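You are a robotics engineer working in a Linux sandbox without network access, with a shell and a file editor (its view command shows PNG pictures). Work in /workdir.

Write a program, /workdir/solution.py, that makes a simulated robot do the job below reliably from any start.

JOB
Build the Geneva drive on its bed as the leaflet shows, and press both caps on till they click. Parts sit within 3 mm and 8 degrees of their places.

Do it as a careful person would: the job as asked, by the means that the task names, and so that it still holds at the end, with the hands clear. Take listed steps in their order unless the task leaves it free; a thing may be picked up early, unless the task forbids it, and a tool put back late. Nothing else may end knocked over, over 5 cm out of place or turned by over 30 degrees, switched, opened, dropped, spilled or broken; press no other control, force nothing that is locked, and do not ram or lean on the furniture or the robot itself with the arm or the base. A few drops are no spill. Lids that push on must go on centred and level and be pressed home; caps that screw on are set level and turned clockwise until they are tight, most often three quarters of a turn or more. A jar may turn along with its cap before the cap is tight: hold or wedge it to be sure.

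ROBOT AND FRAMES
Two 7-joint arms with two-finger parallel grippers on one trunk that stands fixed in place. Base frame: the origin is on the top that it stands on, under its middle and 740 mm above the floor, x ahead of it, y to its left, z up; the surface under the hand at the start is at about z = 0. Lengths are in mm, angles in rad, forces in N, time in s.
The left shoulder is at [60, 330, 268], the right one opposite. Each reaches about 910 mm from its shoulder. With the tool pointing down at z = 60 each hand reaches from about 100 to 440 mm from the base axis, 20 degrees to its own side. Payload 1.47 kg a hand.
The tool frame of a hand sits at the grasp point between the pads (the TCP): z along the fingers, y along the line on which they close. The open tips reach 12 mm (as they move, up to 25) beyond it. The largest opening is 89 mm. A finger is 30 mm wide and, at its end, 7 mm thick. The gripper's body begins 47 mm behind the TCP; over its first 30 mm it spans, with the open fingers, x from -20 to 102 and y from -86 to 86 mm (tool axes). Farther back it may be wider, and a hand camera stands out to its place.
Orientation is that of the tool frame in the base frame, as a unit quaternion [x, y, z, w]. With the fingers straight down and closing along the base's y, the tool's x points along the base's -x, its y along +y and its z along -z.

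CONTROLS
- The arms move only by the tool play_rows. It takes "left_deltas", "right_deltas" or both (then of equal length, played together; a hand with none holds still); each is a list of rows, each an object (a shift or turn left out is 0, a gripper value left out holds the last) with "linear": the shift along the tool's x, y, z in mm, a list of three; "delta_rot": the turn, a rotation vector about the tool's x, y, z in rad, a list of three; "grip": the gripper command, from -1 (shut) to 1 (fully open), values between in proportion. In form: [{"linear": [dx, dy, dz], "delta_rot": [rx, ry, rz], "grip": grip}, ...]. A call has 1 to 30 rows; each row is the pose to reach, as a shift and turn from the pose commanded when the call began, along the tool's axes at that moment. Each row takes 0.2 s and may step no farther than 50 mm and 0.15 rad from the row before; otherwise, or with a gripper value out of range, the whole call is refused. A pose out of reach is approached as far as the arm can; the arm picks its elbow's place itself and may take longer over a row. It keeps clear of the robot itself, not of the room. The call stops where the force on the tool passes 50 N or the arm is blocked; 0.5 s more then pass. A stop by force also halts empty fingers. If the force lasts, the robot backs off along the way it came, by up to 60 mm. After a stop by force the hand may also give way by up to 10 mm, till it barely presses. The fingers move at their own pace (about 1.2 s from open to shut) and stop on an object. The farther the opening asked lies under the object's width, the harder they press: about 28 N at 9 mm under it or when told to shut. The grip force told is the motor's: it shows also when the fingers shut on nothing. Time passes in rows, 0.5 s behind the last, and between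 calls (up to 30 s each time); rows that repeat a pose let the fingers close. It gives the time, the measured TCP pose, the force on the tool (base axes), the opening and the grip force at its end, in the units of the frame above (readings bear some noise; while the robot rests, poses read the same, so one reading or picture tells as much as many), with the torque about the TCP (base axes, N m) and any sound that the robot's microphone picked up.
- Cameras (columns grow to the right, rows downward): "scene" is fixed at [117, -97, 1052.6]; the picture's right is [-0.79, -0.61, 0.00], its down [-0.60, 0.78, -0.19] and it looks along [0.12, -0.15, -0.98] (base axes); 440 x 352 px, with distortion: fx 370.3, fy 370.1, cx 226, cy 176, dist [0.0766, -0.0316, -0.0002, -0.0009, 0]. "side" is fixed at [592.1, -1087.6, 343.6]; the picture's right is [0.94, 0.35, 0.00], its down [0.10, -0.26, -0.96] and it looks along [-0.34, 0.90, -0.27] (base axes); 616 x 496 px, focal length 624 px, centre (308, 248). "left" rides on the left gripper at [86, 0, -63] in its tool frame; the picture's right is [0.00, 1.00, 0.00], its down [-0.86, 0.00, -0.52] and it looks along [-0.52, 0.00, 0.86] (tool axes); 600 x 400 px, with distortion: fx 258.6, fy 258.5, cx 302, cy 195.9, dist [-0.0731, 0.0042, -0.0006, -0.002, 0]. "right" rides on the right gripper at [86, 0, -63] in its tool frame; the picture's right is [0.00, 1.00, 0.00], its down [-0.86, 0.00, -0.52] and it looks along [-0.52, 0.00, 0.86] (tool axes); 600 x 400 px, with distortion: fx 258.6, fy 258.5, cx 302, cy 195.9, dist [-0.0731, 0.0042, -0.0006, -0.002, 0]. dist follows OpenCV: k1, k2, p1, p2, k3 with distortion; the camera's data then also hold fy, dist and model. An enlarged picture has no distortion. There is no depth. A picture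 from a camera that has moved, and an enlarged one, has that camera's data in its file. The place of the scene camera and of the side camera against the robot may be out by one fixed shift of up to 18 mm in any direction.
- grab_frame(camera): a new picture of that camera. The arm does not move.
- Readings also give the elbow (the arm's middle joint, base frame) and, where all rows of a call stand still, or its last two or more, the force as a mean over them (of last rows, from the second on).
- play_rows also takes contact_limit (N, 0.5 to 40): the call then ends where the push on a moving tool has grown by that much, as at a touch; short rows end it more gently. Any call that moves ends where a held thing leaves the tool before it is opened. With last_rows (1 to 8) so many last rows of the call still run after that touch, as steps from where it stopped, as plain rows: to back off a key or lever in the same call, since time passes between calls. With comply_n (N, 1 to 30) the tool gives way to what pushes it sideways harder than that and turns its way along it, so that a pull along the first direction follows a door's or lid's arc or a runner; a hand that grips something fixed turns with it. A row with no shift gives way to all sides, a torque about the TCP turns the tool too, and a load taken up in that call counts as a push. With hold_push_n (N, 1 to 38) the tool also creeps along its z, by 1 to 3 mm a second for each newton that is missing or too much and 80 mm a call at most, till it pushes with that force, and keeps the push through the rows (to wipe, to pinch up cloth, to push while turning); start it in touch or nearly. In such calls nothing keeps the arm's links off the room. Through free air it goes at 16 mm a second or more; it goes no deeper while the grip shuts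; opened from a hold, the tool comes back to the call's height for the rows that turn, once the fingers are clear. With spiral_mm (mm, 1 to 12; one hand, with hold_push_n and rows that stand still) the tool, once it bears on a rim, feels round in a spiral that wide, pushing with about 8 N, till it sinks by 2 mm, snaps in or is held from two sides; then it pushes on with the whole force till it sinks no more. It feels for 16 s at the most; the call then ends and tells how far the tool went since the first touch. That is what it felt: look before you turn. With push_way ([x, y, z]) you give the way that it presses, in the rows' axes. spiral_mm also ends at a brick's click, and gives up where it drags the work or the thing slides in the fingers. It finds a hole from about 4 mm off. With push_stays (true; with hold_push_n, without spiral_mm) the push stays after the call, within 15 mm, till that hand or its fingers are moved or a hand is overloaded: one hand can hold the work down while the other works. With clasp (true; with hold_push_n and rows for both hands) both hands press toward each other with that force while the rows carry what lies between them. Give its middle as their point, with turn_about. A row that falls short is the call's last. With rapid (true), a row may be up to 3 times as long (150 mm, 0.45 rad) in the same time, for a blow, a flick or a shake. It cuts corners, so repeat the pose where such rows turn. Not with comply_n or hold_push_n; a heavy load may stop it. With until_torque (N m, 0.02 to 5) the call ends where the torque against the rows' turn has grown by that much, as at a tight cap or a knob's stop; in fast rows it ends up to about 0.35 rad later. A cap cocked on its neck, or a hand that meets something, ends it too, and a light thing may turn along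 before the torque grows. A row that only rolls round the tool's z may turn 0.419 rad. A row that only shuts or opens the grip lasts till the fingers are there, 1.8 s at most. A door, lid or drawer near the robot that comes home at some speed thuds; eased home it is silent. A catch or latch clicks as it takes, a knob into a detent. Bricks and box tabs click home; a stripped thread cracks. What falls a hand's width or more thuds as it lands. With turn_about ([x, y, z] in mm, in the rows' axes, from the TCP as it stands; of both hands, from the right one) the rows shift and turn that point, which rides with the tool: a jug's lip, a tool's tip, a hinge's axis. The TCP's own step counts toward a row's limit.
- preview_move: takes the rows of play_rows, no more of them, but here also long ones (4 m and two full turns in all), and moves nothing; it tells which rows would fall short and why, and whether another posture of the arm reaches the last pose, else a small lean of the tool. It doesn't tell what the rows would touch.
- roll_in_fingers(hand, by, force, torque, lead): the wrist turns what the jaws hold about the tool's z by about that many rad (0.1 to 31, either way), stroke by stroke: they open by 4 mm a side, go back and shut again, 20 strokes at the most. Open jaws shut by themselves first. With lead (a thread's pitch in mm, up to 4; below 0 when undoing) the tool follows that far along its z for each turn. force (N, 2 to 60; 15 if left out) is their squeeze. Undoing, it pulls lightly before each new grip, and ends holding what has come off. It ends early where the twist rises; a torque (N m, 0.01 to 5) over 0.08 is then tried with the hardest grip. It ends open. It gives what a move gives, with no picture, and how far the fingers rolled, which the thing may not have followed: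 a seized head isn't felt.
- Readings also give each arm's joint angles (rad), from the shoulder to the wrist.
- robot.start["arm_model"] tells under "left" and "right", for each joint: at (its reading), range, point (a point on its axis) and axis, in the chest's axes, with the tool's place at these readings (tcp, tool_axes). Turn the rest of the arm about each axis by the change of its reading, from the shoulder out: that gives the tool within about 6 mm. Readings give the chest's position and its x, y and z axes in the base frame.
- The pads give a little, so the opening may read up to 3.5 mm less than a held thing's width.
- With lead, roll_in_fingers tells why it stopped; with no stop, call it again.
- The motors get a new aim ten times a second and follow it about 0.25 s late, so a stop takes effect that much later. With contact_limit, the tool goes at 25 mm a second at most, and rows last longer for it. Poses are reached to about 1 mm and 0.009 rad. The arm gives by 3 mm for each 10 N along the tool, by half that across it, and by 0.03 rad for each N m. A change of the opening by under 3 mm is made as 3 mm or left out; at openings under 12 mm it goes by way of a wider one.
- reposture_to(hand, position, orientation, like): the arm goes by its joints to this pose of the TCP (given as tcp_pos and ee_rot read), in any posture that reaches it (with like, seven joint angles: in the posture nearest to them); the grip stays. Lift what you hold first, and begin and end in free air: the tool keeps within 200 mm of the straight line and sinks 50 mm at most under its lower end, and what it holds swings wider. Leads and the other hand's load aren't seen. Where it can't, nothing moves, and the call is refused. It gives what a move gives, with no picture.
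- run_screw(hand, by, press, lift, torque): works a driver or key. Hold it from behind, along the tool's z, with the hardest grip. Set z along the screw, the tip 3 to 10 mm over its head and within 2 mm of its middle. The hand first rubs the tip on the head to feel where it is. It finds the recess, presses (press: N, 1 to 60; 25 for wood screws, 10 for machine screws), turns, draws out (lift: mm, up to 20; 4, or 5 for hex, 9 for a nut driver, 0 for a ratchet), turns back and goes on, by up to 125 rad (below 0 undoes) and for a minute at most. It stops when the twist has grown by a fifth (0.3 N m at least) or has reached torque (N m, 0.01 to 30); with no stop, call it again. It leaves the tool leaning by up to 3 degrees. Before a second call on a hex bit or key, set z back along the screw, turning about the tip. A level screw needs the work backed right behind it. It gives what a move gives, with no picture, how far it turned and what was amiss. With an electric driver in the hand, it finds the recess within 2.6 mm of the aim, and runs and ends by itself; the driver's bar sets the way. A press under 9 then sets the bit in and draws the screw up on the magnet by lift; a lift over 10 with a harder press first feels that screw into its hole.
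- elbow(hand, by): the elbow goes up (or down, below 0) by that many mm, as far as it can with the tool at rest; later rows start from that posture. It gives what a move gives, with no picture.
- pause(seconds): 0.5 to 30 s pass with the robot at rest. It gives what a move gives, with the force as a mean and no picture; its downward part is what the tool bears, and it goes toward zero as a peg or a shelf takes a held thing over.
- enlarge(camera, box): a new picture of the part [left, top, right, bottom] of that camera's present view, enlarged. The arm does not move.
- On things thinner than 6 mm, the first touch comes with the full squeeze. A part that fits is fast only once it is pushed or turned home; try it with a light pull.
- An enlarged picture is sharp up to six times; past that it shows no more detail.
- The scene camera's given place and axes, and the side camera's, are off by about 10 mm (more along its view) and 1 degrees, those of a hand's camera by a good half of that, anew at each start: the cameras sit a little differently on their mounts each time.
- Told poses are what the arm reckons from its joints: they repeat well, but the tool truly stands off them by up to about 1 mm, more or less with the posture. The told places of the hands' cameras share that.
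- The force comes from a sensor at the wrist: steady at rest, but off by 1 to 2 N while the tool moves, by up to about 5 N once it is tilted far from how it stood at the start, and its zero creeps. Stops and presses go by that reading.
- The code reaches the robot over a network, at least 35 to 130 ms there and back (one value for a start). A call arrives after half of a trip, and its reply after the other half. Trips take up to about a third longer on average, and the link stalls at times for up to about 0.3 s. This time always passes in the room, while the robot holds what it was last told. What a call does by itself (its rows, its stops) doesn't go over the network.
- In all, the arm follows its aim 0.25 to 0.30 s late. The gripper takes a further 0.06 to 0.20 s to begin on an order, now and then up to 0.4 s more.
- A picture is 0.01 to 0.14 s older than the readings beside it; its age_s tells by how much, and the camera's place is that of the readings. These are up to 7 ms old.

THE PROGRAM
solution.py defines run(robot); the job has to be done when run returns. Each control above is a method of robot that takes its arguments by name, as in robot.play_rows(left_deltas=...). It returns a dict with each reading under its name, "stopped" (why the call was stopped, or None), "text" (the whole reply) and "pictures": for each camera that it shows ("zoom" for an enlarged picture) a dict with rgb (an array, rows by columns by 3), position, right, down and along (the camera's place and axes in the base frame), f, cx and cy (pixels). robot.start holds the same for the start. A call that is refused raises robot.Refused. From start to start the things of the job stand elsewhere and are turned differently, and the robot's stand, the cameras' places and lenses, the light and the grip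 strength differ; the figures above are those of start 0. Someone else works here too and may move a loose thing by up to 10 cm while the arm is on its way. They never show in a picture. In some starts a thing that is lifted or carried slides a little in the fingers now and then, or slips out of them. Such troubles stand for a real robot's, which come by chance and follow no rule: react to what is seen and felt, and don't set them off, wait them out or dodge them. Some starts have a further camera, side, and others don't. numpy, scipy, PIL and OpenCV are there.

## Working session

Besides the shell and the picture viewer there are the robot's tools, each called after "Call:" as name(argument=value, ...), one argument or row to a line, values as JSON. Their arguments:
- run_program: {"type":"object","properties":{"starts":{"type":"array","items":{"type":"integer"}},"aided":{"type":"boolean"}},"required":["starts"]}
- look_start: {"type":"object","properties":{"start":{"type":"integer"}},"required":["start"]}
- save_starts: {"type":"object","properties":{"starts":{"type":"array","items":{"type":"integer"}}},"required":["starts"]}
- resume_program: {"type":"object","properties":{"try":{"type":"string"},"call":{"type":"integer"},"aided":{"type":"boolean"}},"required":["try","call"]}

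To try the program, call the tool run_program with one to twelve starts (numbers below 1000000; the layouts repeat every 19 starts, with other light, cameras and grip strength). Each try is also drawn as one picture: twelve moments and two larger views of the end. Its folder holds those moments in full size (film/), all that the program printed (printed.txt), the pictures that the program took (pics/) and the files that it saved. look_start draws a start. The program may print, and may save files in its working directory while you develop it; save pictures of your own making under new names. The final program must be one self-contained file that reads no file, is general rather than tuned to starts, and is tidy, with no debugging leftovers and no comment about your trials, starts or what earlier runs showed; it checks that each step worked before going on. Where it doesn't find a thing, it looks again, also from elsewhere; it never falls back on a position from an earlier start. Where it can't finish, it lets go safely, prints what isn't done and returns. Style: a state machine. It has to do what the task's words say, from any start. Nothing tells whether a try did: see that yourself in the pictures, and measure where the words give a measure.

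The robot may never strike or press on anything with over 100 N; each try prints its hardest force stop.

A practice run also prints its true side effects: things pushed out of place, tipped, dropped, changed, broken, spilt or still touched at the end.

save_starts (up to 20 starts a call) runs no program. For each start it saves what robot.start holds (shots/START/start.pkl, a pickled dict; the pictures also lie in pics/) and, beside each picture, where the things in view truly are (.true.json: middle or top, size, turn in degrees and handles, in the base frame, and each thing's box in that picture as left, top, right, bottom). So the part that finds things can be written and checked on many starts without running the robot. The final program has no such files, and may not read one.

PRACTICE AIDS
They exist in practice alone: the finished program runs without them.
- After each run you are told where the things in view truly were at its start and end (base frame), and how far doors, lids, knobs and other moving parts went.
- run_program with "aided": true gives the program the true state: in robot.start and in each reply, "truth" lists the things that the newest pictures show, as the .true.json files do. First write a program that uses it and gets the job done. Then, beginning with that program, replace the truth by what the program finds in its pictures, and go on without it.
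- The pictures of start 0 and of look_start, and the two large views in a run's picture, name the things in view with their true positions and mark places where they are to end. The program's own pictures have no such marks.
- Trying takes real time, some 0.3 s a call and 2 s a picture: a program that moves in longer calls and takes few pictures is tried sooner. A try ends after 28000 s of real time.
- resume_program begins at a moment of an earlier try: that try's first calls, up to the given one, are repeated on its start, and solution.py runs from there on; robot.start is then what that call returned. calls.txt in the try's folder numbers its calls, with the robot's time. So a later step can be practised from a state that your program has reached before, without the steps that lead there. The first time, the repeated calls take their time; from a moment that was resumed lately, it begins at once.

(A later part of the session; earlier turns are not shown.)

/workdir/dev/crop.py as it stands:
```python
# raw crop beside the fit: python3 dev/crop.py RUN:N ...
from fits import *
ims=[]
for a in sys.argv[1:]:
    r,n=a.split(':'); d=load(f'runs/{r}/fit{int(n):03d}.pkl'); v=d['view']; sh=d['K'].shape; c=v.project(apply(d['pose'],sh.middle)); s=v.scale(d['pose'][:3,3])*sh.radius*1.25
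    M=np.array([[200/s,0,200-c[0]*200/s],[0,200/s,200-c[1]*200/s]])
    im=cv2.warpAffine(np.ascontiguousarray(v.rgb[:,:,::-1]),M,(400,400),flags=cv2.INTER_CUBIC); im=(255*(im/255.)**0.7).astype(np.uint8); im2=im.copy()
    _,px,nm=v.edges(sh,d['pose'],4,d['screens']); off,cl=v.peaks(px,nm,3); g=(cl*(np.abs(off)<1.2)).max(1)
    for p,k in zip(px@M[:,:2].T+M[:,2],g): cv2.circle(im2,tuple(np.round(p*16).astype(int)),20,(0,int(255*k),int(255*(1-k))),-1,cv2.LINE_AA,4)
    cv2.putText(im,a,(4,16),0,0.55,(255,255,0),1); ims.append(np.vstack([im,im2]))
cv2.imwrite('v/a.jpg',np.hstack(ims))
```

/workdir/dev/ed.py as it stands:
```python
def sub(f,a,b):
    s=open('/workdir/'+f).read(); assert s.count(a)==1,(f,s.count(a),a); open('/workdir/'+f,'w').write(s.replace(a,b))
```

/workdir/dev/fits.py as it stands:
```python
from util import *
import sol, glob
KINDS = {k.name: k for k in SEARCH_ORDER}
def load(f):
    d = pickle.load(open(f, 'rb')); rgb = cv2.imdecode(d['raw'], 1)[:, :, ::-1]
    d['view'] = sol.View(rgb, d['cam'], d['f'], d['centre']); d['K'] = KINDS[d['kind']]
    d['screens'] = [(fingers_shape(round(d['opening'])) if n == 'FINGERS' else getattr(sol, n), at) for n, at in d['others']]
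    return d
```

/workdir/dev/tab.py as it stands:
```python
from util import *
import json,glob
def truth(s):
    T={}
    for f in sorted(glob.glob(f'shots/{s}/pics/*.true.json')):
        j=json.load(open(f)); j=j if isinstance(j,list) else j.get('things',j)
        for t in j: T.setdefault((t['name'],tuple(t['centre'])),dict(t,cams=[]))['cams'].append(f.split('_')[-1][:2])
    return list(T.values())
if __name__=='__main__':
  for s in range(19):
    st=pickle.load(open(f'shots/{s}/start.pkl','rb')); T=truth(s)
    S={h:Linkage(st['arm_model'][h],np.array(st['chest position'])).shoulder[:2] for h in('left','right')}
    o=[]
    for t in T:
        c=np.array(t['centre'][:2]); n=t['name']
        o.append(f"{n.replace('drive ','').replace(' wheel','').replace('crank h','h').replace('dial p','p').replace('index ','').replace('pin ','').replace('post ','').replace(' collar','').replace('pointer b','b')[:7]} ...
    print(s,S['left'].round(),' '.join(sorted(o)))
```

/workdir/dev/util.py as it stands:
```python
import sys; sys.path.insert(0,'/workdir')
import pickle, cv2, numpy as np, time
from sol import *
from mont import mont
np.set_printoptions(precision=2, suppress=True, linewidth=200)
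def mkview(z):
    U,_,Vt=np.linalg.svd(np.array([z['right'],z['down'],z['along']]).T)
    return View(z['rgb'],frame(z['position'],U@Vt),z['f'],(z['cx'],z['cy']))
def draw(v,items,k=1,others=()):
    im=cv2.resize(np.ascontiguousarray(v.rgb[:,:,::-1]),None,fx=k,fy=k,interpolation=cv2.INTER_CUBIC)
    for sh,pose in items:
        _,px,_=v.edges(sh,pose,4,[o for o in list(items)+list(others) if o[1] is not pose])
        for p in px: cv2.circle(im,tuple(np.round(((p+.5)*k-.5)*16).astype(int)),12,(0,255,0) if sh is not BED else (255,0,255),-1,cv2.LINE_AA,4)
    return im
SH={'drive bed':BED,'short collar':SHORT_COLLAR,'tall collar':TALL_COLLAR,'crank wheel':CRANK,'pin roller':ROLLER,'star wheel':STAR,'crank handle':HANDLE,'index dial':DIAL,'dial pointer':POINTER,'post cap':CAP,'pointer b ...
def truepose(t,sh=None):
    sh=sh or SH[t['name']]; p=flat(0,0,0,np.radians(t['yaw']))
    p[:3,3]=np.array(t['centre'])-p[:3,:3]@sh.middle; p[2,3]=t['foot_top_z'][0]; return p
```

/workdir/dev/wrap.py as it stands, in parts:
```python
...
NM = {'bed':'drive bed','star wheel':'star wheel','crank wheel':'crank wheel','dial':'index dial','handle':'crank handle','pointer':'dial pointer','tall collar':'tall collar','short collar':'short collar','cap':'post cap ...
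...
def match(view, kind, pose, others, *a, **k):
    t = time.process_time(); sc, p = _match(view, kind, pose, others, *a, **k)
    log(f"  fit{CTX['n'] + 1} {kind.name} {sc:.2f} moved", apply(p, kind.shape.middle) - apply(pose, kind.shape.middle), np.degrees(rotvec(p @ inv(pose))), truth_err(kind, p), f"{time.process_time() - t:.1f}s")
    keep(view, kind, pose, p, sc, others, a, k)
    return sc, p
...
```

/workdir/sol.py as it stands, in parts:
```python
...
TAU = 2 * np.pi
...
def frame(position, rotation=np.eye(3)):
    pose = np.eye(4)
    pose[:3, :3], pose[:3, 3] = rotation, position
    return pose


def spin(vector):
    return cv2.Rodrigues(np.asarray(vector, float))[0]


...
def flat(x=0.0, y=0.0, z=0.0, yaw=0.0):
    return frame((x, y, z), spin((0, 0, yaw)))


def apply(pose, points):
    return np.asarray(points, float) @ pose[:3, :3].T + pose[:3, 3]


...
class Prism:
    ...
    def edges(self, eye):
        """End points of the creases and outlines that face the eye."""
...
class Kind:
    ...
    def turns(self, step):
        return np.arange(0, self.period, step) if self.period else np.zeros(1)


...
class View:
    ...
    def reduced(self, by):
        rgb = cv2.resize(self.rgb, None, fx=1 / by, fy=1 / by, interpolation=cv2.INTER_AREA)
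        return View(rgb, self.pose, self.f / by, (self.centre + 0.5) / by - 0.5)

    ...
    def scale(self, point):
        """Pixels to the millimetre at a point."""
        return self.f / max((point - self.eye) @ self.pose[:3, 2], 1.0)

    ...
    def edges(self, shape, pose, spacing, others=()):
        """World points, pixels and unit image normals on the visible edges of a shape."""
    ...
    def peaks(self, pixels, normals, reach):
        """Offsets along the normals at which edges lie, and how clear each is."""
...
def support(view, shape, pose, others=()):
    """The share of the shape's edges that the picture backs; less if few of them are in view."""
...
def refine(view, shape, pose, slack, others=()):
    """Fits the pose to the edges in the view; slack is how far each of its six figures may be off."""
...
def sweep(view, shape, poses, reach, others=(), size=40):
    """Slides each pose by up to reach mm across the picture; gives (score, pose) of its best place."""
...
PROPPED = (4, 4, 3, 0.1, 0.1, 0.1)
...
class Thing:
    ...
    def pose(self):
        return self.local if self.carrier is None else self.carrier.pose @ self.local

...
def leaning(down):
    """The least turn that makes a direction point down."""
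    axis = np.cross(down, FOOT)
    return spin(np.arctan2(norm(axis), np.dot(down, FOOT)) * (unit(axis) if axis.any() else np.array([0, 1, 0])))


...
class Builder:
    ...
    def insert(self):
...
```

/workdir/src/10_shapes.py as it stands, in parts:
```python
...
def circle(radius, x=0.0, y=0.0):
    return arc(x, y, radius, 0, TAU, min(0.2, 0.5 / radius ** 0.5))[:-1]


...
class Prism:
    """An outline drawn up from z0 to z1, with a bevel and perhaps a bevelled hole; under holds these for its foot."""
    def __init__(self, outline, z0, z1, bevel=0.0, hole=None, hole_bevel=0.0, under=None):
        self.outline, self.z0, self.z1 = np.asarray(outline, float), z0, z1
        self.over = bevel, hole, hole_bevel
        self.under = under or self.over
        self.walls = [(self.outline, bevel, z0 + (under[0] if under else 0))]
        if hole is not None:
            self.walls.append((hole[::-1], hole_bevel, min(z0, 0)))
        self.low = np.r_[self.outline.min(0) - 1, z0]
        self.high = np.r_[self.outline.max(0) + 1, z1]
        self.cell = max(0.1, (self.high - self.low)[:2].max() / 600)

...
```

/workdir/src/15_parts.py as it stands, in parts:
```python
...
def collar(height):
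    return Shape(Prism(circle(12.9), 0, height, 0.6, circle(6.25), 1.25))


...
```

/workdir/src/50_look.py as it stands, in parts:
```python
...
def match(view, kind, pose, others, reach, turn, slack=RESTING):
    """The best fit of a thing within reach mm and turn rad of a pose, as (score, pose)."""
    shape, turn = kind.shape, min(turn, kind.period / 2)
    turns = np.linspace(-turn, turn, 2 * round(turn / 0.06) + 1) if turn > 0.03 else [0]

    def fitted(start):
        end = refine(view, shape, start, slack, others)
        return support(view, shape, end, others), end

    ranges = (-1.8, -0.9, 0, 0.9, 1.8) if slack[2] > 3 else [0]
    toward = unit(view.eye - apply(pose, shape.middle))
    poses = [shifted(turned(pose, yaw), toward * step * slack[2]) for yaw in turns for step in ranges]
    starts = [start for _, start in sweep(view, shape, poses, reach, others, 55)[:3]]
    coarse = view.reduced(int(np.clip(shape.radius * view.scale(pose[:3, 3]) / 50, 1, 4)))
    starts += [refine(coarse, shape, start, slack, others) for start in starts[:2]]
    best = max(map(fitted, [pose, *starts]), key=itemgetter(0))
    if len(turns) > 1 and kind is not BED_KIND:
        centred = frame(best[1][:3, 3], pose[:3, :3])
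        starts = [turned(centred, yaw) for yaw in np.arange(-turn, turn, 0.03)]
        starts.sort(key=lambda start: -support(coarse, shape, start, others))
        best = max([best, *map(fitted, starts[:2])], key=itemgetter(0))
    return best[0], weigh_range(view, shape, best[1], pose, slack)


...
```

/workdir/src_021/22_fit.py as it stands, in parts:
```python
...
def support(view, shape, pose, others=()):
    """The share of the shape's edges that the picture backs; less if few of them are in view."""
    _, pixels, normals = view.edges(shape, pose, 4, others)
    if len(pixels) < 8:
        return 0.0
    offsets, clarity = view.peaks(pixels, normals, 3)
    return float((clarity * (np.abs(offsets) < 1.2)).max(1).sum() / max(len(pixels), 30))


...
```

View /workdir/v/a.jpg

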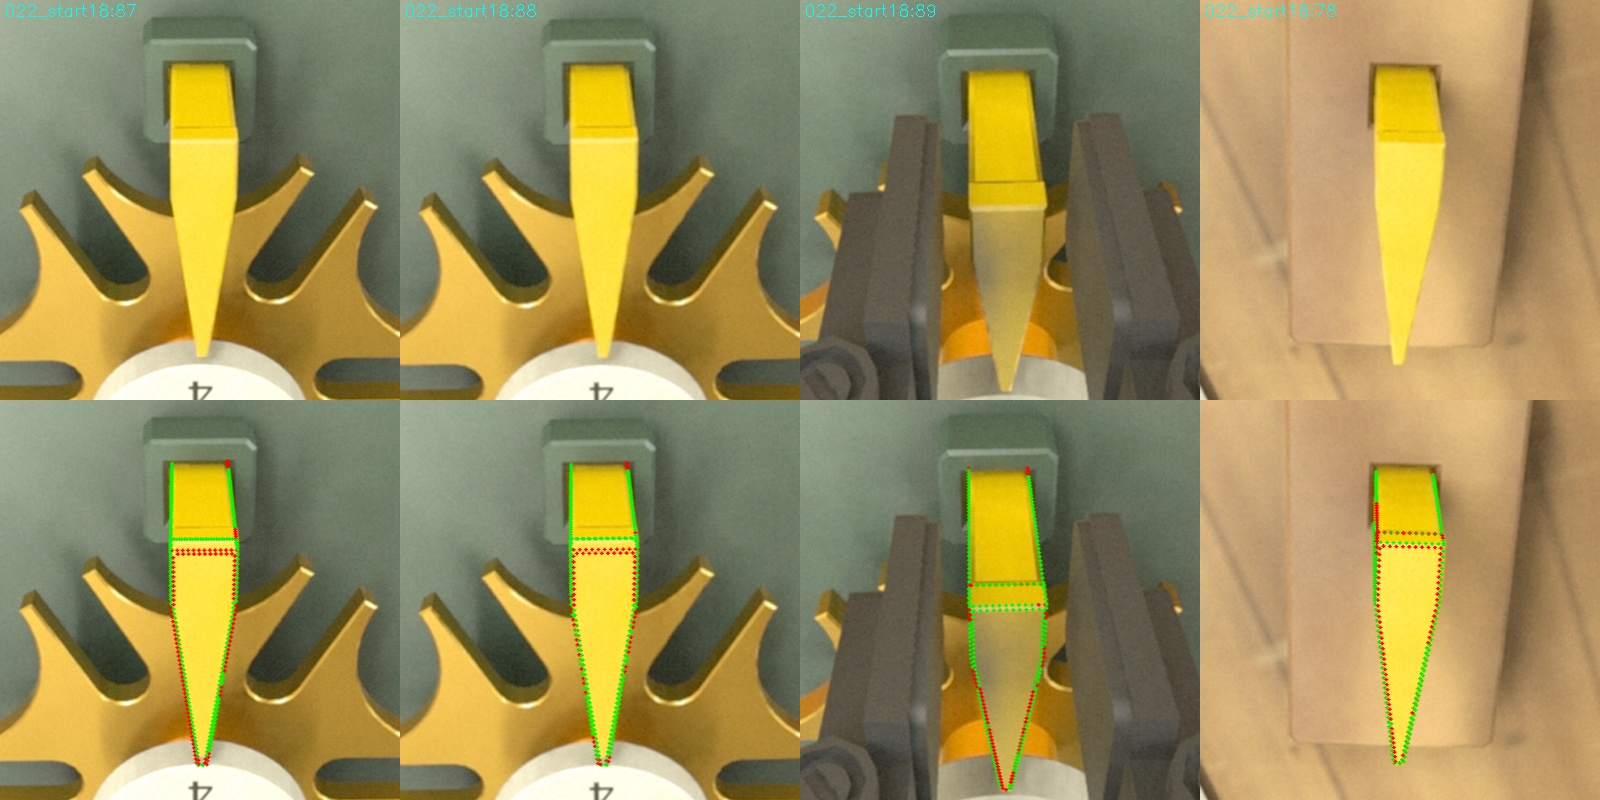

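View /workdir/v/b.jpg

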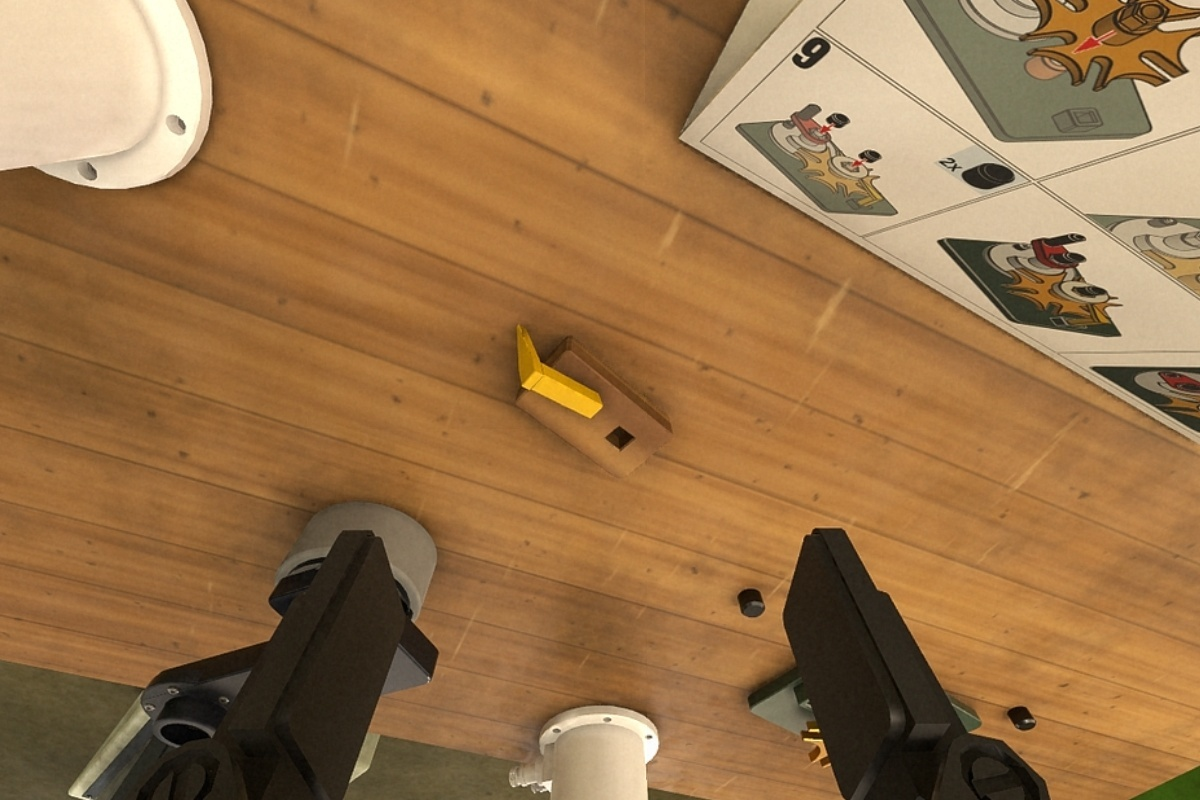

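```bash
cd /workdir
cat > dev/reg.py <<'E'
# regression of match over stored fits: python3 dev/reg.py 'glob' [kinds,comma] [states]
from fits import *
import sys, multiprocessing as mp, collections
from pl import NM
cv2.setNumThreads(1)
def one(f):
    d=pickle.load(open(f,'rb'))
    if d['state'] in('examine','calibrate','survey') or (KS and d['kind'] not in KS) or (not KS and d['kind']=='bed'): return
    d=load(f); K=d['K']; T=[t for t in d['truth'] if t['name']==NM[K.name]]
    if not T: return
    t=min(T,key=lambda t:norm(apply(d['pose'],K.shape.middle)-t['centre']))
    if norm(apply(d['pose'],K.shape.middle)-t['centre'])>8 or t['tilt']>20: good=False
    else: good=True
    sc,p=sol.match(d['view'],K,d['start'],d['screens'],*d['args'],**d['kw'])
    return f,K.name,d['state'],good,sc,apply(p,K.shape.middle)-t['centre'],apply(d['pose'],K.shape.middle)-t['centre']
KS=sys.argv[2].split(',') if len(sys.argv)>2 else None
if __name__=='__main__':
    R=[r for r in mp.Pool(2).map(one,sorted(glob.glob(f'runs/{sys.argv[1]}/fit*.pkl')),8) if r]
    pickle.dump(R,open('v/reg.pkl','wb'))
    G=collections.defaultdict(list)
    for r in R: G[r[1],r[3]].append(r)
    for (k,good),rs in sorted(G.items()):
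        s=np.array([r[4] for r in rs]); e=np.array([r[5] for r in rs]); o=np.array([r[6] for r in rs])
        if good: print(f'{k:13s} n {len(rs):3d} score min {s.min():.2f} p5 {np.percentile(s,5):.2f} med {np.median(s):.2f} | xy rms {np.sqrt((e[:,:2]**2).sum(1).mean()):.2f} ({np.sqrt((o[:,:2]**2).sum(1).mean()):.2f}) max {norm(e[:,:2],axis=1).max():.1f} ({norm(o[:,:2],axis=1).max():.1f}) | z rms {e[:,2].std():.2f} ({o[:,2].std():.2f}) max {abs(e[:,2]).max():.1f} ({abs(o[:,2]).max():.1f})', min(rs,key=lambda r:r[4])[0][5:-4], min(rs,key=lambda r:r[4])[2])
        else: print(f'{k:13s} WRONG n {len(rs)} score max {s.max():.2f} med {np.median(s):.2f}')
E
export OMP_NUM_THREADS=1 OPENBLAS_NUM_THREADS=1; time python3 dev/reg.py '02[12]_*'
```

```text
cap           WRONG n 45 score max 0.69 med 0.63
cap           n 167 score min 0.50 p5 0.57 med 0.78 | xy rms 0.87 (0.88) max 1.9 (1.8) | z rms 0.47 (0.47) max 1.1 (1.1) 021_start9/fit095 grasp
crank wheel   WRONG n 1 score max 0.11 med 0.11
crank wheel   n 221 score min 0.55 p5 0.65 med 0.74 | xy rms 0.78 (0.78) max 2.1 (2.0) | z rms 0.33 (0.33) max 1.1 (1.1) 021_start11/fit027 grasp
dial          n 116 score min 0.56 p5 0.62 med 0.71 | xy rms 0.77 (0.77) max 1.7 (1.7) | z rms 0.29 (0.29) max 1.1 (1.1) 022_start18/fit069 carry
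handle        n 112 score min 0.50 p5 0.58 med 0.74 | xy rms 0.88 (0.87) max 2.5 (2.5) | z rms 0.35 (0.35) max 0.8 (0.8) 021_start9/fit067 check
pointer       WRONG n 10 score max 0.85 med 0.48
pointer       n 136 score min 0.53 p5 0.59 med 0.73 | xy rms 0.89 (0.89) max 2.3 (2.3) | z rms 0.86 (0.86) max 3.0 (3.0) 021_start9/fit104 inspect
roller        n 103 score min 0.59 p5 0.65 med 0.74 | xy rms 0.91 (0.91) max 2.0 (2.0) | z rms 0.31 (0.31) max 1.2 (1.2) 021_start13/fit046 check
short collar  WRONG n 10 score max 0.77 med 0.51
short collar  n  96 score min 0.43 p5 0.59 med 0.73 | xy rms 0.86 (0.86) max 2.1 (2.1) | z rms 0.28 (0.28) max 1.2 (1.2) 022_start16/fit016 grasp
star wheel    n 158 score min 0.65 p5 0.68 med 0.77 | xy rms 0.80 (0.80) max 3.2 (3.2) | z rms 0.40 (0.40) max 1.7 (1.7) 021_start13/fit070 carry
tall collar   WRONG n 21 score max 0.45 med 0.41
tall collar   n 103 score min 0.51 p5 0.61 med 0.78 | xy rms 0.84 (0.84) max 2.2 (2.2) | z rms 0.41 (0.41) max 1.0 (1.0) 021_start9/fit019 grasp
real	2m27.531s
user	4m50.414s
sys	0m1.307s
```

```bash
cd /workdir; python3 dev/crop.py 021_start9:95 021_start11:27 021_start9:67 021_start9:19
```

```text
(no output)
```

View /workdir/v/a.jpg

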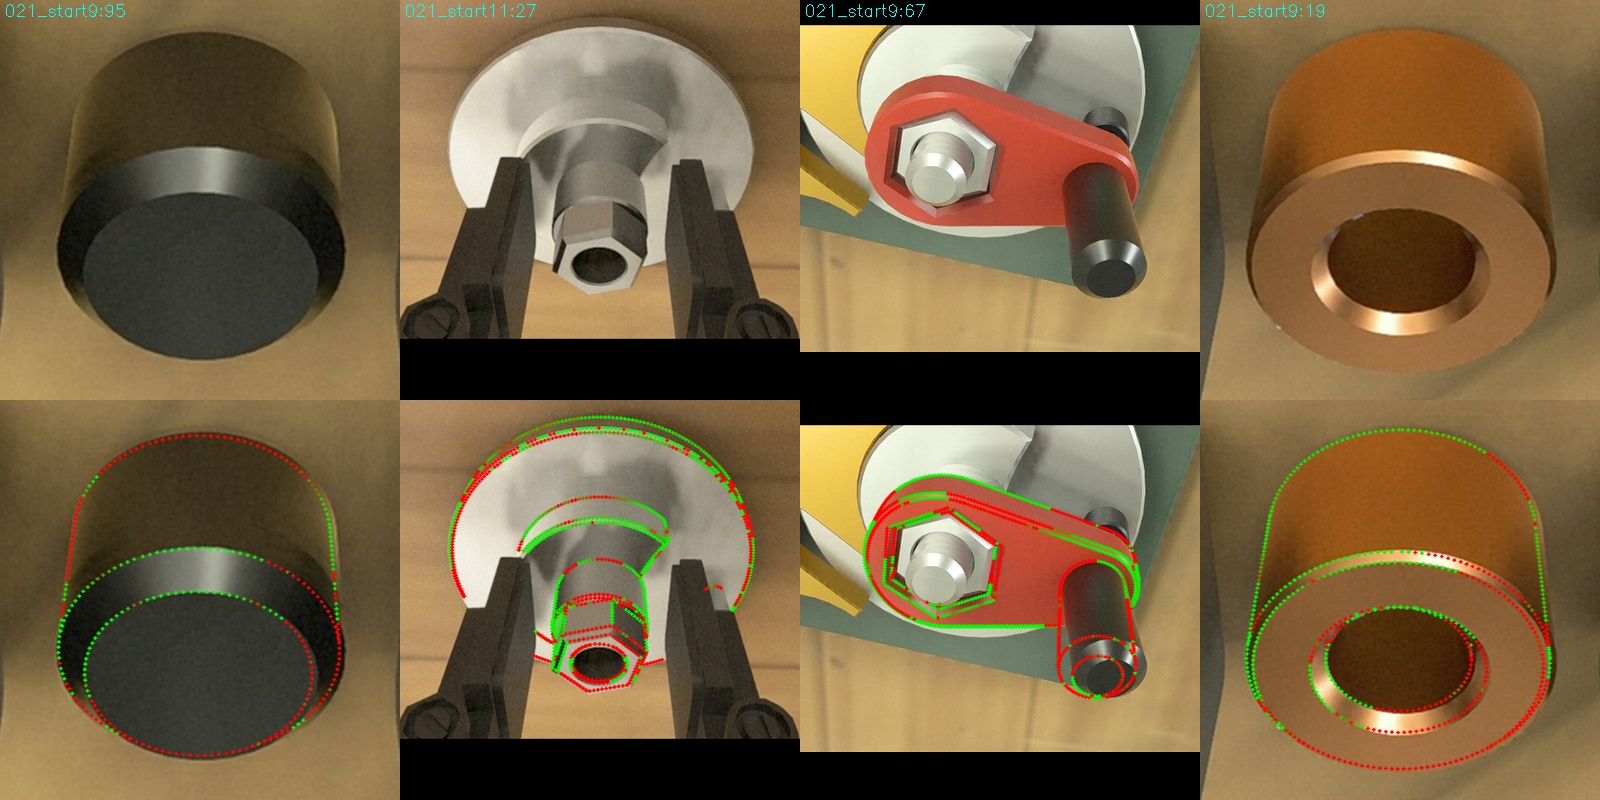

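```bash
cd /workdir; python3 - <<'E'
import sys; sys.path.insert(0,'dev')
from ed import sub
sub('src/22_fit.py','''    offsets, clarity = view.peaks(pixels, normals, 3)
    return float((clarity * (np.abs(offsets) < 1.2)).max(1).sum() / max(len(pixels), 30))''','''    offsets, clarity = view.peaks(pixels, normals, 4)
    near = np.abs(offsets) < max(1.2, 0.35 * view.scale(pose[:3, 3]))
    return float((clarity * near).max(1).sum() / max(len(pixels), 30))''')
sub('src/50_look.py','''    ranges = (-1.8''','''    def merit(fit):
        return fit[0] - 0.06 * (norm(apply(fit[1], shape.middle) - apply(pose, shape.middle)) / max(reach, 2.5)) ** 2

    ranges = (-1.8''')
sub('src/50_look.py','''    best = max(map(fitted, [pose, *starts]), key=itemgetter(0))''','''    best = max(map(fitted, [pose, *starts]), key=merit)''')
sub('src/50_look.py','''starts[:2])], key=itemgetter(0))''','''starts[:2])], key=merit)''')
sub('src/10_shapes.py','''(hole[::-1], hole_bevel, min(z0, 0))''','''(hole[::-1], hole_bevel, min(z0, 0) + hole_bevel)''')
sub('src/15_parts.py','''Prism(circle(12.9), 0, height, 0.6,''','''Prism(circle(12.9), 0, height, 0.75,''')
E
./dbuild.sh; export OMP_NUM_THREADS=1 OPENBLAS_NUM_THREADS=1; time python3 dev/reg.py '02[12]_*'
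```

```text
cap           WRONG n 45 score max 0.81 med 0.77
cap           n 167 score min 0.71 p5 0.76 med 0.87 | xy rms 0.87 (0.88) max 1.9 (1.8) | z rms 0.47 (0.47) max 1.1 (1.1) 021_start13/fit091 approach
crank wheel   WRONG n 1 score max 0.08 med 0.08
crank wheel   n 221 score min 0.55 p5 0.66 med 0.75 | xy rms 0.78 (0.78) max 2.1 (2.0) | z rms 0.33 (0.33) max 1.1 (1.1) 021_start11/fit027 grasp
dial          n 116 score min 0.66 p5 0.72 med 0.79 | xy rms 0.77 (0.77) max 1.7 (1.7) | z rms 0.29 (0.29) max 1.1 (1.1) 022_start18/fit069 carry
handle        n 112 score min 0.61 p5 0.66 med 0.80 | xy rms 0.87 (0.87) max 2.5 (2.5) | z rms 0.34 (0.35) max 0.9 (0.8) 021_start6/fit057 carry
pointer       WRONG n 10 score max 0.86 med 0.49
pointer       n 136 score min 0.58 p5 0.61 med 0.76 | xy rms 0.89 (0.89) max 2.3 (2.3) | z rms 0.87 (0.86) max 3.0 (3.0) 021_start13/fit079 carry
roller        n 103 score min 0.68 p5 0.73 med 0.85 | xy rms 0.91 (0.91) max 2.0 (2.0) | z rms 0.31 (0.31) max 1.2 (1.2) 021_start13/fit046 check
short collar  WRONG n 10 score max 0.90 med 0.54
short collar  n  96 score min 0.66 p5 0.73 med 0.85 | xy rms 0.86 (0.86) max 2.3 (2.1) | z rms 0.31 (0.28) max 1.3 (1.2) 021_start13/fit011 approach
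star wheel    n 158 score min 0.65 p5 0.68 med 0.77 | xy rms 0.80 (0.80) max 3.2 (3.2) | z rms 0.40 (0.40) max 1.7 (1.7) 021_start13/fit070 carry
tall collar   WRONG n 21 score max 0.52 med 0.47
tall collar   n 103 score min 0.68 p5 0.70 med 0.82 | xy rms 0.85 (0.84) max 2.3 (2.2) | z rms 0.44 (0.41) max 1.2 (1.0) 022_start18/fit010 approach
real	2m36.265s
user	5m7.270s
sys	0m1.369s
```

```bash
cd /workdir; python3 - <<'E'
import pickle,numpy as np
np.set_printoptions(precision=1,suppress=True)
R=[r for r in pickle.load(open('v/reg.pkl','rb')) if r[1]=='pointer' and r[3] and abs(r[5][2])>1.3]
for r in R: print(r[0][5:-4],r[2],round(r[4],2),r[5],r[6])
E
python3 dev/crop.py 021_start9:104 021_start13:79 022_start0:76 021_start6:77
```

```text
021_start11/fit082 check 0.72 [1.5 0.2 1.4] [1.4 1.2 0.4]
021_start8/fit107 inspect 0.83 [-0.3 -2.2  1.4] [-0.3 -2.2  1.4]
021_start9/fit083 align 0.78 [ 0.6 -0.5  1.4] [ 0.6 -0.5  1.4]
021_start9/fit104 inspect 0.61 [ 1.  -0.5  1.6] [ 1.  -0.5  1.4]
022_start18/fit087 check 0.68 [-0.6 -0.5  2. ] [-0.6 -0.5  2. ]
022_start18/fit088 approach 0.7 [-0.4 -0.3  2.1] [-0.4 -0.3  2.1]
022_start18/fit091 check 0.66 [-0.8 -0.1  2.1] [-0.8 -0.1  2.1]
022_start18/fit092 approach 0.76 [ 0.1 -0.2  2.1] [ 0.1 -0.2  2.1]
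022_start18/fit095 check 0.69 [-0.7 -0.1  2. ] [-0.7 -0.1  2. ]
022_start18/fit096 approach 0.73 [-0.4 -0.2  2. ] [-0.4 -0.2  2. ]
022_start18/fit099 check 0.75 [ 0.  -0.   2.1] [ 0.  -0.   2.1]
022_start18/fit100 approach 0.78 [ 0.5 -0.2  3. ] [ 0.5 -0.2  3. ]
022_start18/fit101 grasp 0.79 [0.8 0.2 1.5] [0.7 0.2 1.5]
022_start18/fit103 check 0.77 [-0.   0.2  2. ] [-0.   0.2  2. ]
022_start18/fit104 approach 0.75 [ 0.7 -0.1  2.8] [ 0.7 -0.1  2.8]
022_start18/fit105 grasp 0.8 [1.  0.1 1.5] [1.  0.1 1.5]
022_start18/fit107 check 0.76 [-0.   0.4  2.1] [-0.   0.4  2.1]
022_start18/fit108 approach 0.81 [0.7 0.3 2.8] [0.7 0.3 2.8]
022_start18/fit109 grasp 0.8 [0.8 0.3 1.4] [1.  0.3 1.4]
022_start18/fit111 check 0.76 [0.1 0.1 2.1] [0.1 0.1 2.1]
022_start18/fit112 approach 0.79 [0.8 0.2 2.6] [0.8 0.2 2.6]
022_start18/fit113 grasp 0.82 [0.9 0.2 1.5] [0.9 0.2 1.5]
022_start18/fit115 check 0.76 [ 0.  -0.1  2. ] [ 0.  -0.1  2. ]
022_start18/fit133 inspect 0.83 [-0.2 -0.9  1.4] [-0.2 -0.9  1.5]
```

View /workdir/v/a.jpg

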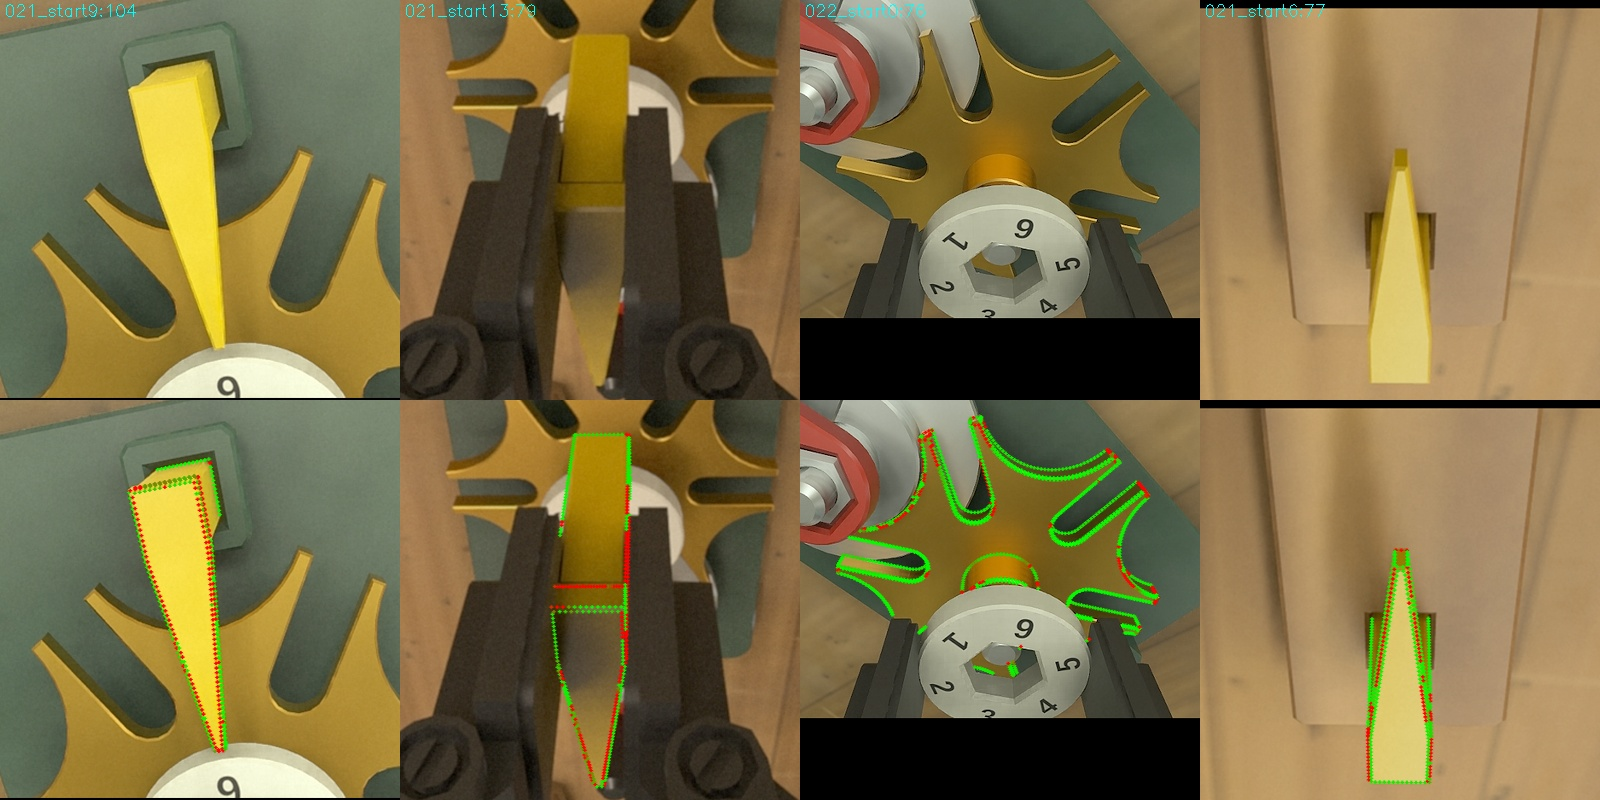

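```bash
cd /workdir; grep "POSE\|SUSP\|stock" runs/022_start14/log.txt | sed 's/  */ /g' | cut -c1-140 | tail -32; grep "POSE\|SUSP\|DROP\|left the tool" runs/022_start{5,17,1}/log.txt | sed 's/  */ /g' | cut -c1-170;  grep "POSE" runs/022_start14/log.txt | head -2 | sed 's/  */ /g'
```

```text
 758.7 #469 POSE115 pointer 0.50 at [226.6 79.1 54.5] tilt 20 propped true [([203.0, 101.0, 17.0], 73)] 11.6s
 782.9 #483 stock118 pointer MISSING [([203.0, 101.0, 17.0], 73)]
 782.9 #483 SUSPECT pointer [200. 94. 28.4] true [([203.0, 101.0, 17.0], 73)]
 786.1 #486 POSE119 pointer 0.42 at [223.4 114.6 57.6] tilt 26 propped true [([203.0, 101.0, 17.0], 73)] 11.4s
 801.1 #489 POSE120 pointer 0.40 at [208.8 82. 6. ] tilt 90 true [([203.0, 101.0, 17.0], 73)] 11.3s
 819.1 #493 POSE121 pointer 0.51 at [215.7 97.5 61.6] tilt 42 propped true [([203.0, 101.0, 17.0], 73)] 11.3s
 850.9 #512 stock125 pointer MISSING [([203.0, 101.0, 17.0], 73)]
 850.9 #512 SUSPECT pointer [210. 82. 28.4] true [([203.0, 101.0, 17.0], 73)]
 853.8 #515 POSE126 pointer 0.47 at [227.1 102.8 76. ] tilt 49 propped true [([203.0, 101.0, 17.0], 73)] 10.0s
 867.4 #518 POSE127 pointer 0.39 at [193.2 85.1 28. ] tilt 90 true [([203.0, 101.0, 17.0], 73)] 10.5s
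 884.5 #522 POSE128 pointer 0.45 at [201.2 98.1 46.5] tilt 90 true [([203.0, 101.0, 17.0], 73)] 10.4s
 900.9 #529 stock129 pointer MISSING [([203.0, 101.0, 17.0], 73)]
 900.9 #529 SUSPECT pointer None true [([203.0, 101.0, 17.0], 73)]
 905.9 #535 stock130 pointer MISSING [([203.0, 101.0, 17.0], 73)]
 905.9 #535 SUSPECT pointer [ 298. -376. 28.4] true [([203.0, 101.0, 17.0], 73)]
 913.7 #539 POSE131 pointer 0.50 at [ 304.8 -393.6 20. ] tilt 90 true [([203.0, 101.0, 17.0], 73)] 15.0s
 932.2 #542 POSE132 pointer 0.52 at [ 312. -407.1 20. ] tilt 90 true [([203.0, 101.0, 17.0], 73)] 14.8s
 953.7 #546 POSE133 pointer 0.44 at [ 262.8 -419.2 56. ] tilt 46 propped true [([203.0, 101.0, 17.0], 73)] 15.4s
 975.2 #553 stock134 
 977.8 #556 POSE135 pointer 0.76 at [ 290.4 -386.2 6. ] tilt 90 true [([203.0, 101.0, 17.0], 73)] 5.5s
 987.3 #563 stock136 
 989.8 #566 POSE137 pointer 0.71 at [ 290. -385.2 6. ] tilt 90 true [([203.0, 101.0, 17.0], 73)] 15.0s
1009.0 #573 stock138 
1011.5 #576 POSE139 pointer 0.76 at [ 291.2 -387.9 6. ] tilt 90 true [([203.0, 101.0, 17.0], 73)] 5.4s
1021.0 #583 stock140 
1023.4 #586 POSE141 pointer 0.76 at [ 290.5 -386.1 6. ] tilt 90 true [([203.0, 101.0, 17.0], 73)] 5.4s
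1033.0 #593 stock142 
1035.5 #596 POSE143 pointer 0.76 at [ 290.5 -386.1 6. ] tilt 90 true [([203.0, 101.0, 17.0], 73)] 5.4s
1045.1 #603 stock144 
1047.6 #606 POSE145 pointer 0.77 at [ 291.7 -387.7 6. ] tilt 90 true [([203.0, 101.0, 17.0], 73)] 5.5s
1057.3 #613 stock146 
1059.7 #616 POSE147 pointer 0.78 at [ 295.5 -394.7 6. ] tilt 90 true [([203.0, 101.0, 17.0], 73)] 5.3s
runs/022_start5/log.txt: 330.5 #259 play r 10 [ 0. -0. -100.2] p [281.1 38. 137. ] F [ 0.3 -0.3 -0.2] T [ 3. 4. -1.] o 2.0 stopped in row 8 (right hand): the held thing l
runs/022_start5/log.txt: 330.5 #259 !! Trouble stopped in row 8 (right hand): the held thing left the tool; the commanded pose is now the measured one
runs/022_start5/log.txt: 340.0 #268 SUSPECT pointer [254. 78. 28.4] true [([267.0, 60.0, 24.0], 43)]
runs/022_start5/log.txt: 342.9 #271 POSE78 pointer 0.63 at [264.1 57.6 20.7] tilt 41 propped true [([267.0, 60.0, 24.0], 43)] 11.9s
runs/022_start5/log.txt: 358.4 #274 POSE79 pointer 0.72 at [272. 70.3 18.9] tilt 27 propped true [([267.0, 60.0, 24.0], 43)] 11.6s
runs/022_start17/log.txt: 259.1 #187 play r 9 [ 2. 0. -116.3] p [749.2 39.4 100.5] F [ 2.6 -2.1 0.9] T [24. 40. 22.] o 18.0 q5 -0.9 stopped in row 7 (right hand): the hel
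runs/022_start17/log.txt: 259.1 #187 !! Trouble stopped in row 7 (right hand): the held thing left the tool; the commanded pose is now the measured one
runs/022_start17/log.txt: 269.7 #199 POSE53 star wheel 0.76 at [779.9 40.1 17. ] tilt 0 true [([780.0, 40.0, 17.0], 0)] 0.3s
runs/022_start1/log.txt: 319.8 #238 play r 8 [ -0. -0. -108.] p [ 403.4 -556.9 132.8] F [0.1 0.2 0.2] T [-3. 2. 0.] o 39.6 stopped in row 8 (right hand): the held thing l
runs/022_start1/log.txt: 319.8 #238 !! Trouble stopped in row 8 (right hand): the held thing left the tool; the commanded pose is now the measured one
runs/022_start1/log.txt: 329.1 #250 POSE68 dial 0.76 at [ 406.5 -559.8 5. ] tilt 0 true [([407.0, -559.0, 5.0], 0)] 0.2s
 100.0 #71 POSE13 short collar 0.74 at [369.2 15.3 4. ] tilt 0 true [([369.0, 16.0, 4.0], 180)] 2.1s
 420.2 #318 POSE91 pointer 0.27 at [ 97.1 -460.6 6. ] tilt 90 true [([203.0, 101.0, 17.0], 73)] 10.8s
```

```bash
cd /workdir; python3 - <<'E'
import cv2,numpy as np
L=[('022_start14',n) for n in (119,120,121,135)]+[('022_start5',78),('022_start5',79)]
ims=[cv2.resize(cv2.imread(f'runs/{r}/fit{n:03d}.jpg'),(600,400)) for r,n in L]
cv2.imwrite('v/m.jpg',np.vstack([np.hstack(ims[:3]),np.hstack(ims[3:])]))
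E
```

```text
(no output)
```

View /workdir/v/m.jpg

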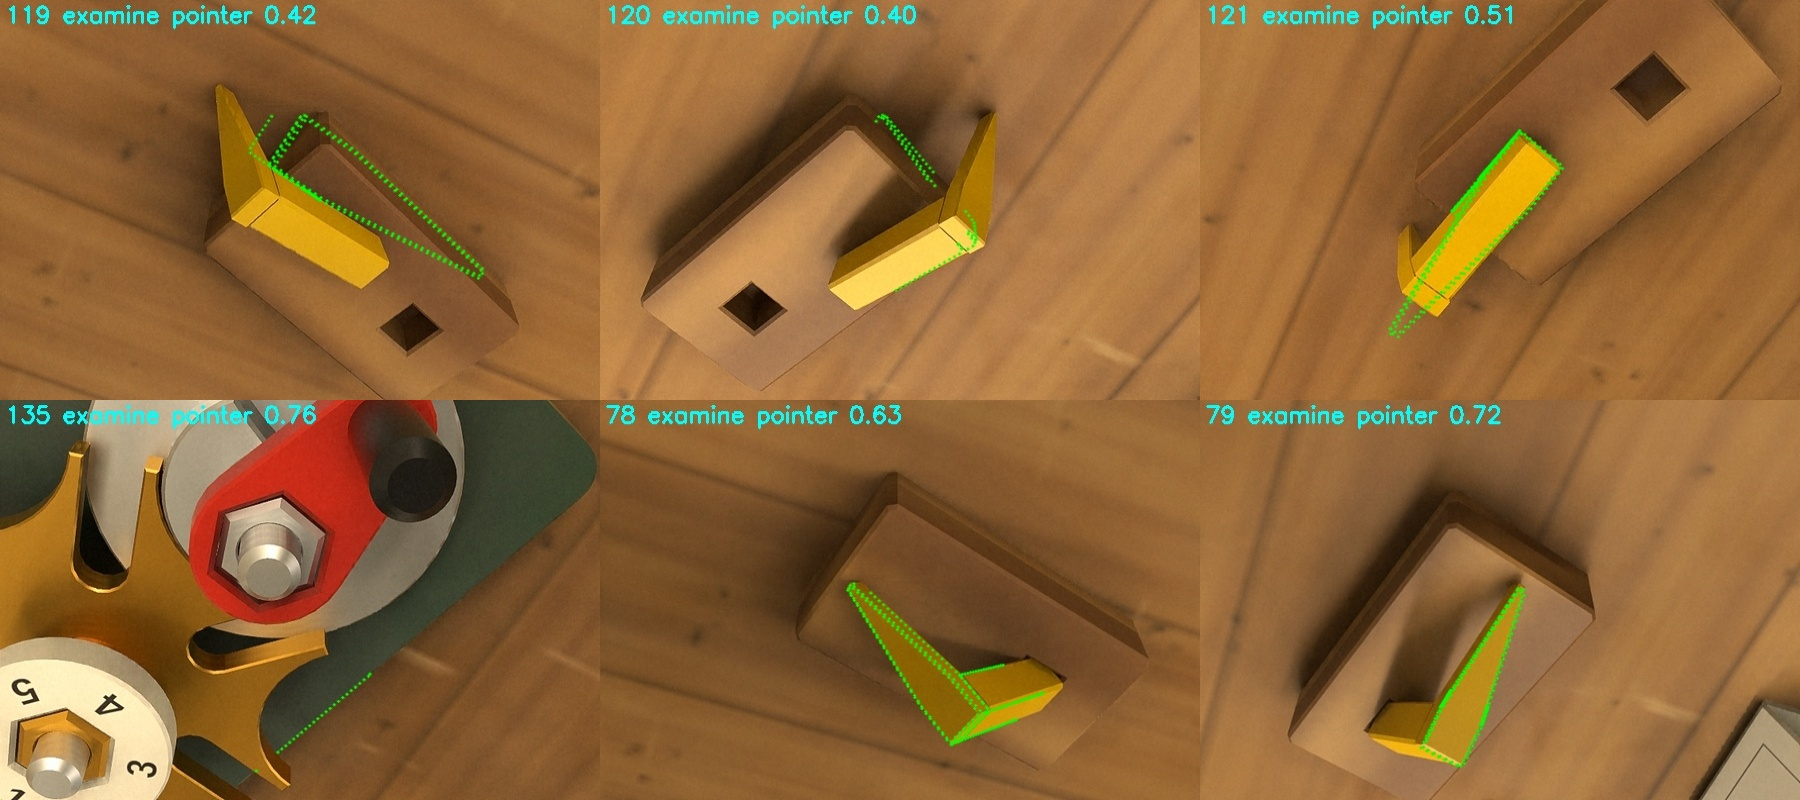

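```bash
cd /workdir; grep "POSE" runs/022_start14/log.txt | sed 's/  */ /g' | cut -c1-100 | sed -n 13,20p; cat > dev/gen.py <<'E'
from fits import *
import sys
def downs(kind,step):
    return [(np.sin(l)*np.cos(w),np.sin(l)*np.sin(w),-np.cos(l)) for l in np.arange(step,np.pi if kind.sides else 0.9,step) for w in kind.turns(step/np.sin(l))]
ims=[]
for a in sys.argv[1:]:
    r,n=a.split(':'); d=load(f'runs/{r}/fit{int(n):03d}.pkl'); K=d['K']; v=d['view']; shape=K.shape; others=d['screens']
    place=apply(d['start'],shape.middle); t=time.time()
    poses=[frame(place,spin((0,0,y))@leaning(dn))@flat(*-shape.middle) for dn in downs(K,0.35) for y in np.arange(0,TAU,0.2)]
    F=sweep(v,shape,poses,25,(),16); t1=time.time()-t
    coarse=v.reduced(int(np.clip(shape.radius*v.scale(place)/35,1,6)))
    out=[]
    for k,(s,p) in enumerate(F[:40]):
        p=refine(coarse,shape,p,(4,4,6,.2,.2,.2)); p=refine(coarse,shape,p,(4,4,6,.2,.2,.2)); p=refine(v,shape,p,PROPPED); out.append((support(v,shape,p),len(v.edges(shape,p,4)[0]),k,p))
    out.sort(key=lambda o:-(o[0]-0.4)*o[1])
    print(a,len(poses),f'{t1:.1f} {time.time()-t:.1f}s',[f'{s:.2f}/{n}#{k} t{np.degrees(np.arccos(p[2,2])):.0f}' for s,n,k,p in out[:5]],apply(out[0][3],shape.middle))
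    ims.append(cv2.resize(draw(v,[(K.shape,out[0][3])],1),(600,400)))
c=2 if len(ims)<=4 else 3
while len(ims)%c: ims.append(0*ims[0])
cv2.imwrite('v/m.jpg',np.vstack([np.hstack(ims[i:i+c]) for i in range(0,len(ims),c)]))
E
python3 dev/gen.py 022_start14:{119,120,121,126,127,128} 022_start5:{78,79}
```

```text
 611.6 #382 POSE106 pointer 0.38 at [ 230.2 -744.2 6. ] tilt 90 true [([203.0, 101.0, 17.0], 73)] 10
 636.6 #394 POSE108 pointer 0.46 at [-114.6 -312.9 27.7] tilt 29 propped true [([203.0, 101.0, 17.0]
 661.1 #423 POSE109 pointer 0.37 at [-108.6 -295.3 67.7] tilt 38 propped true [([203.0, 101.0, 17.0]
 725.3 #461 POSE113 pointer 0.42 at [226.8 110.4 55.5] tilt 28 propped true [([203.0, 101.0, 17.0], 
 740.5 #465 POSE114 pointer 0.46 at [208.5 80.7 6. ] tilt 90 true [([203.0, 101.0, 17.0], 73)] 11.4s
 758.7 #469 POSE115 pointer 0.50 at [226.6 79.1 54.5] tilt 20 propped true [([203.0, 101.0, 17.0], 7
 786.1 #486 POSE119 pointer 0.42 at [223.4 114.6 57.6] tilt 26 propped true [([203.0, 101.0, 17.0], 
 801.1 #489 POSE120 pointer 0.40 at [208.8 82. 6. ] tilt 90 true [([203.0, 101.0, 17.0], 73)] 11.3s
022_start14:119 3392 2.8 3.5s ['0.69/292#2 t120', '0.68/205#13 t98', '0.48/414#0 t49', '0.53/228#7 t138', '0.48/340#20 t45'] [199.59 119.84  55.79]
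022_start14:120 3392 2.7 3.6s ['0.68/384#18 t72', '0.68/384#19 t72', '0.65/264#4 t118', '0.62/291#13 t117', '0.59/326#12 t127'] [201.73 101.55  17.81]
022_start14:121 3392 2.7 3.5s ['0.74/243#4 t66', '0.74/243#26 t66', '0.77/198#27 t59', '0.65/273#7 t142', '0.65/274#33 t143'] [198.83 103.08  13.8 ]
022_start14:126 3392 2.8 3.7s ['0.67/404#36 t71', '0.62/304#1 t117', '0.58/329#11 t141', '0.49/417#38 t60', '0.49/407#0 t60'] [203.4  102.01  17.26]
022_start14:127 3392 2.7 3.4s ['0.67/399#25 t72', '0.67/399#14 t72', '0.66/294#8 t102', '0.64/300#23 t121', '0.61/330#16 t126'] [202.19 101.58  17.  ]
022_start14:128 3392 2.6 3.3s ['0.70/258#15 t65', '0.70/258#31 t66', '0.61/291#9 t117', '0.58/312#14 t83', '0.61/268#6 t146'] [197.48 104.16  11.92]
022_start5:78 3392 2.6 3.3s ['0.60/435#21 t43', '0.57/322#20 t43', '0.65/212#1 t151', '0.51/289#2 t40', '0.46/286#0 t37'] [266.27  59.88  24.43]
022_start5:79 3392 2.6 3.3s ['0.82/245#3 t151', '0.82/210#21 t151', '0.68/274#1 t28', '0.62/319#10 t22', '0.71/195#11 t40'] [277.95  67.44  10.58]
```

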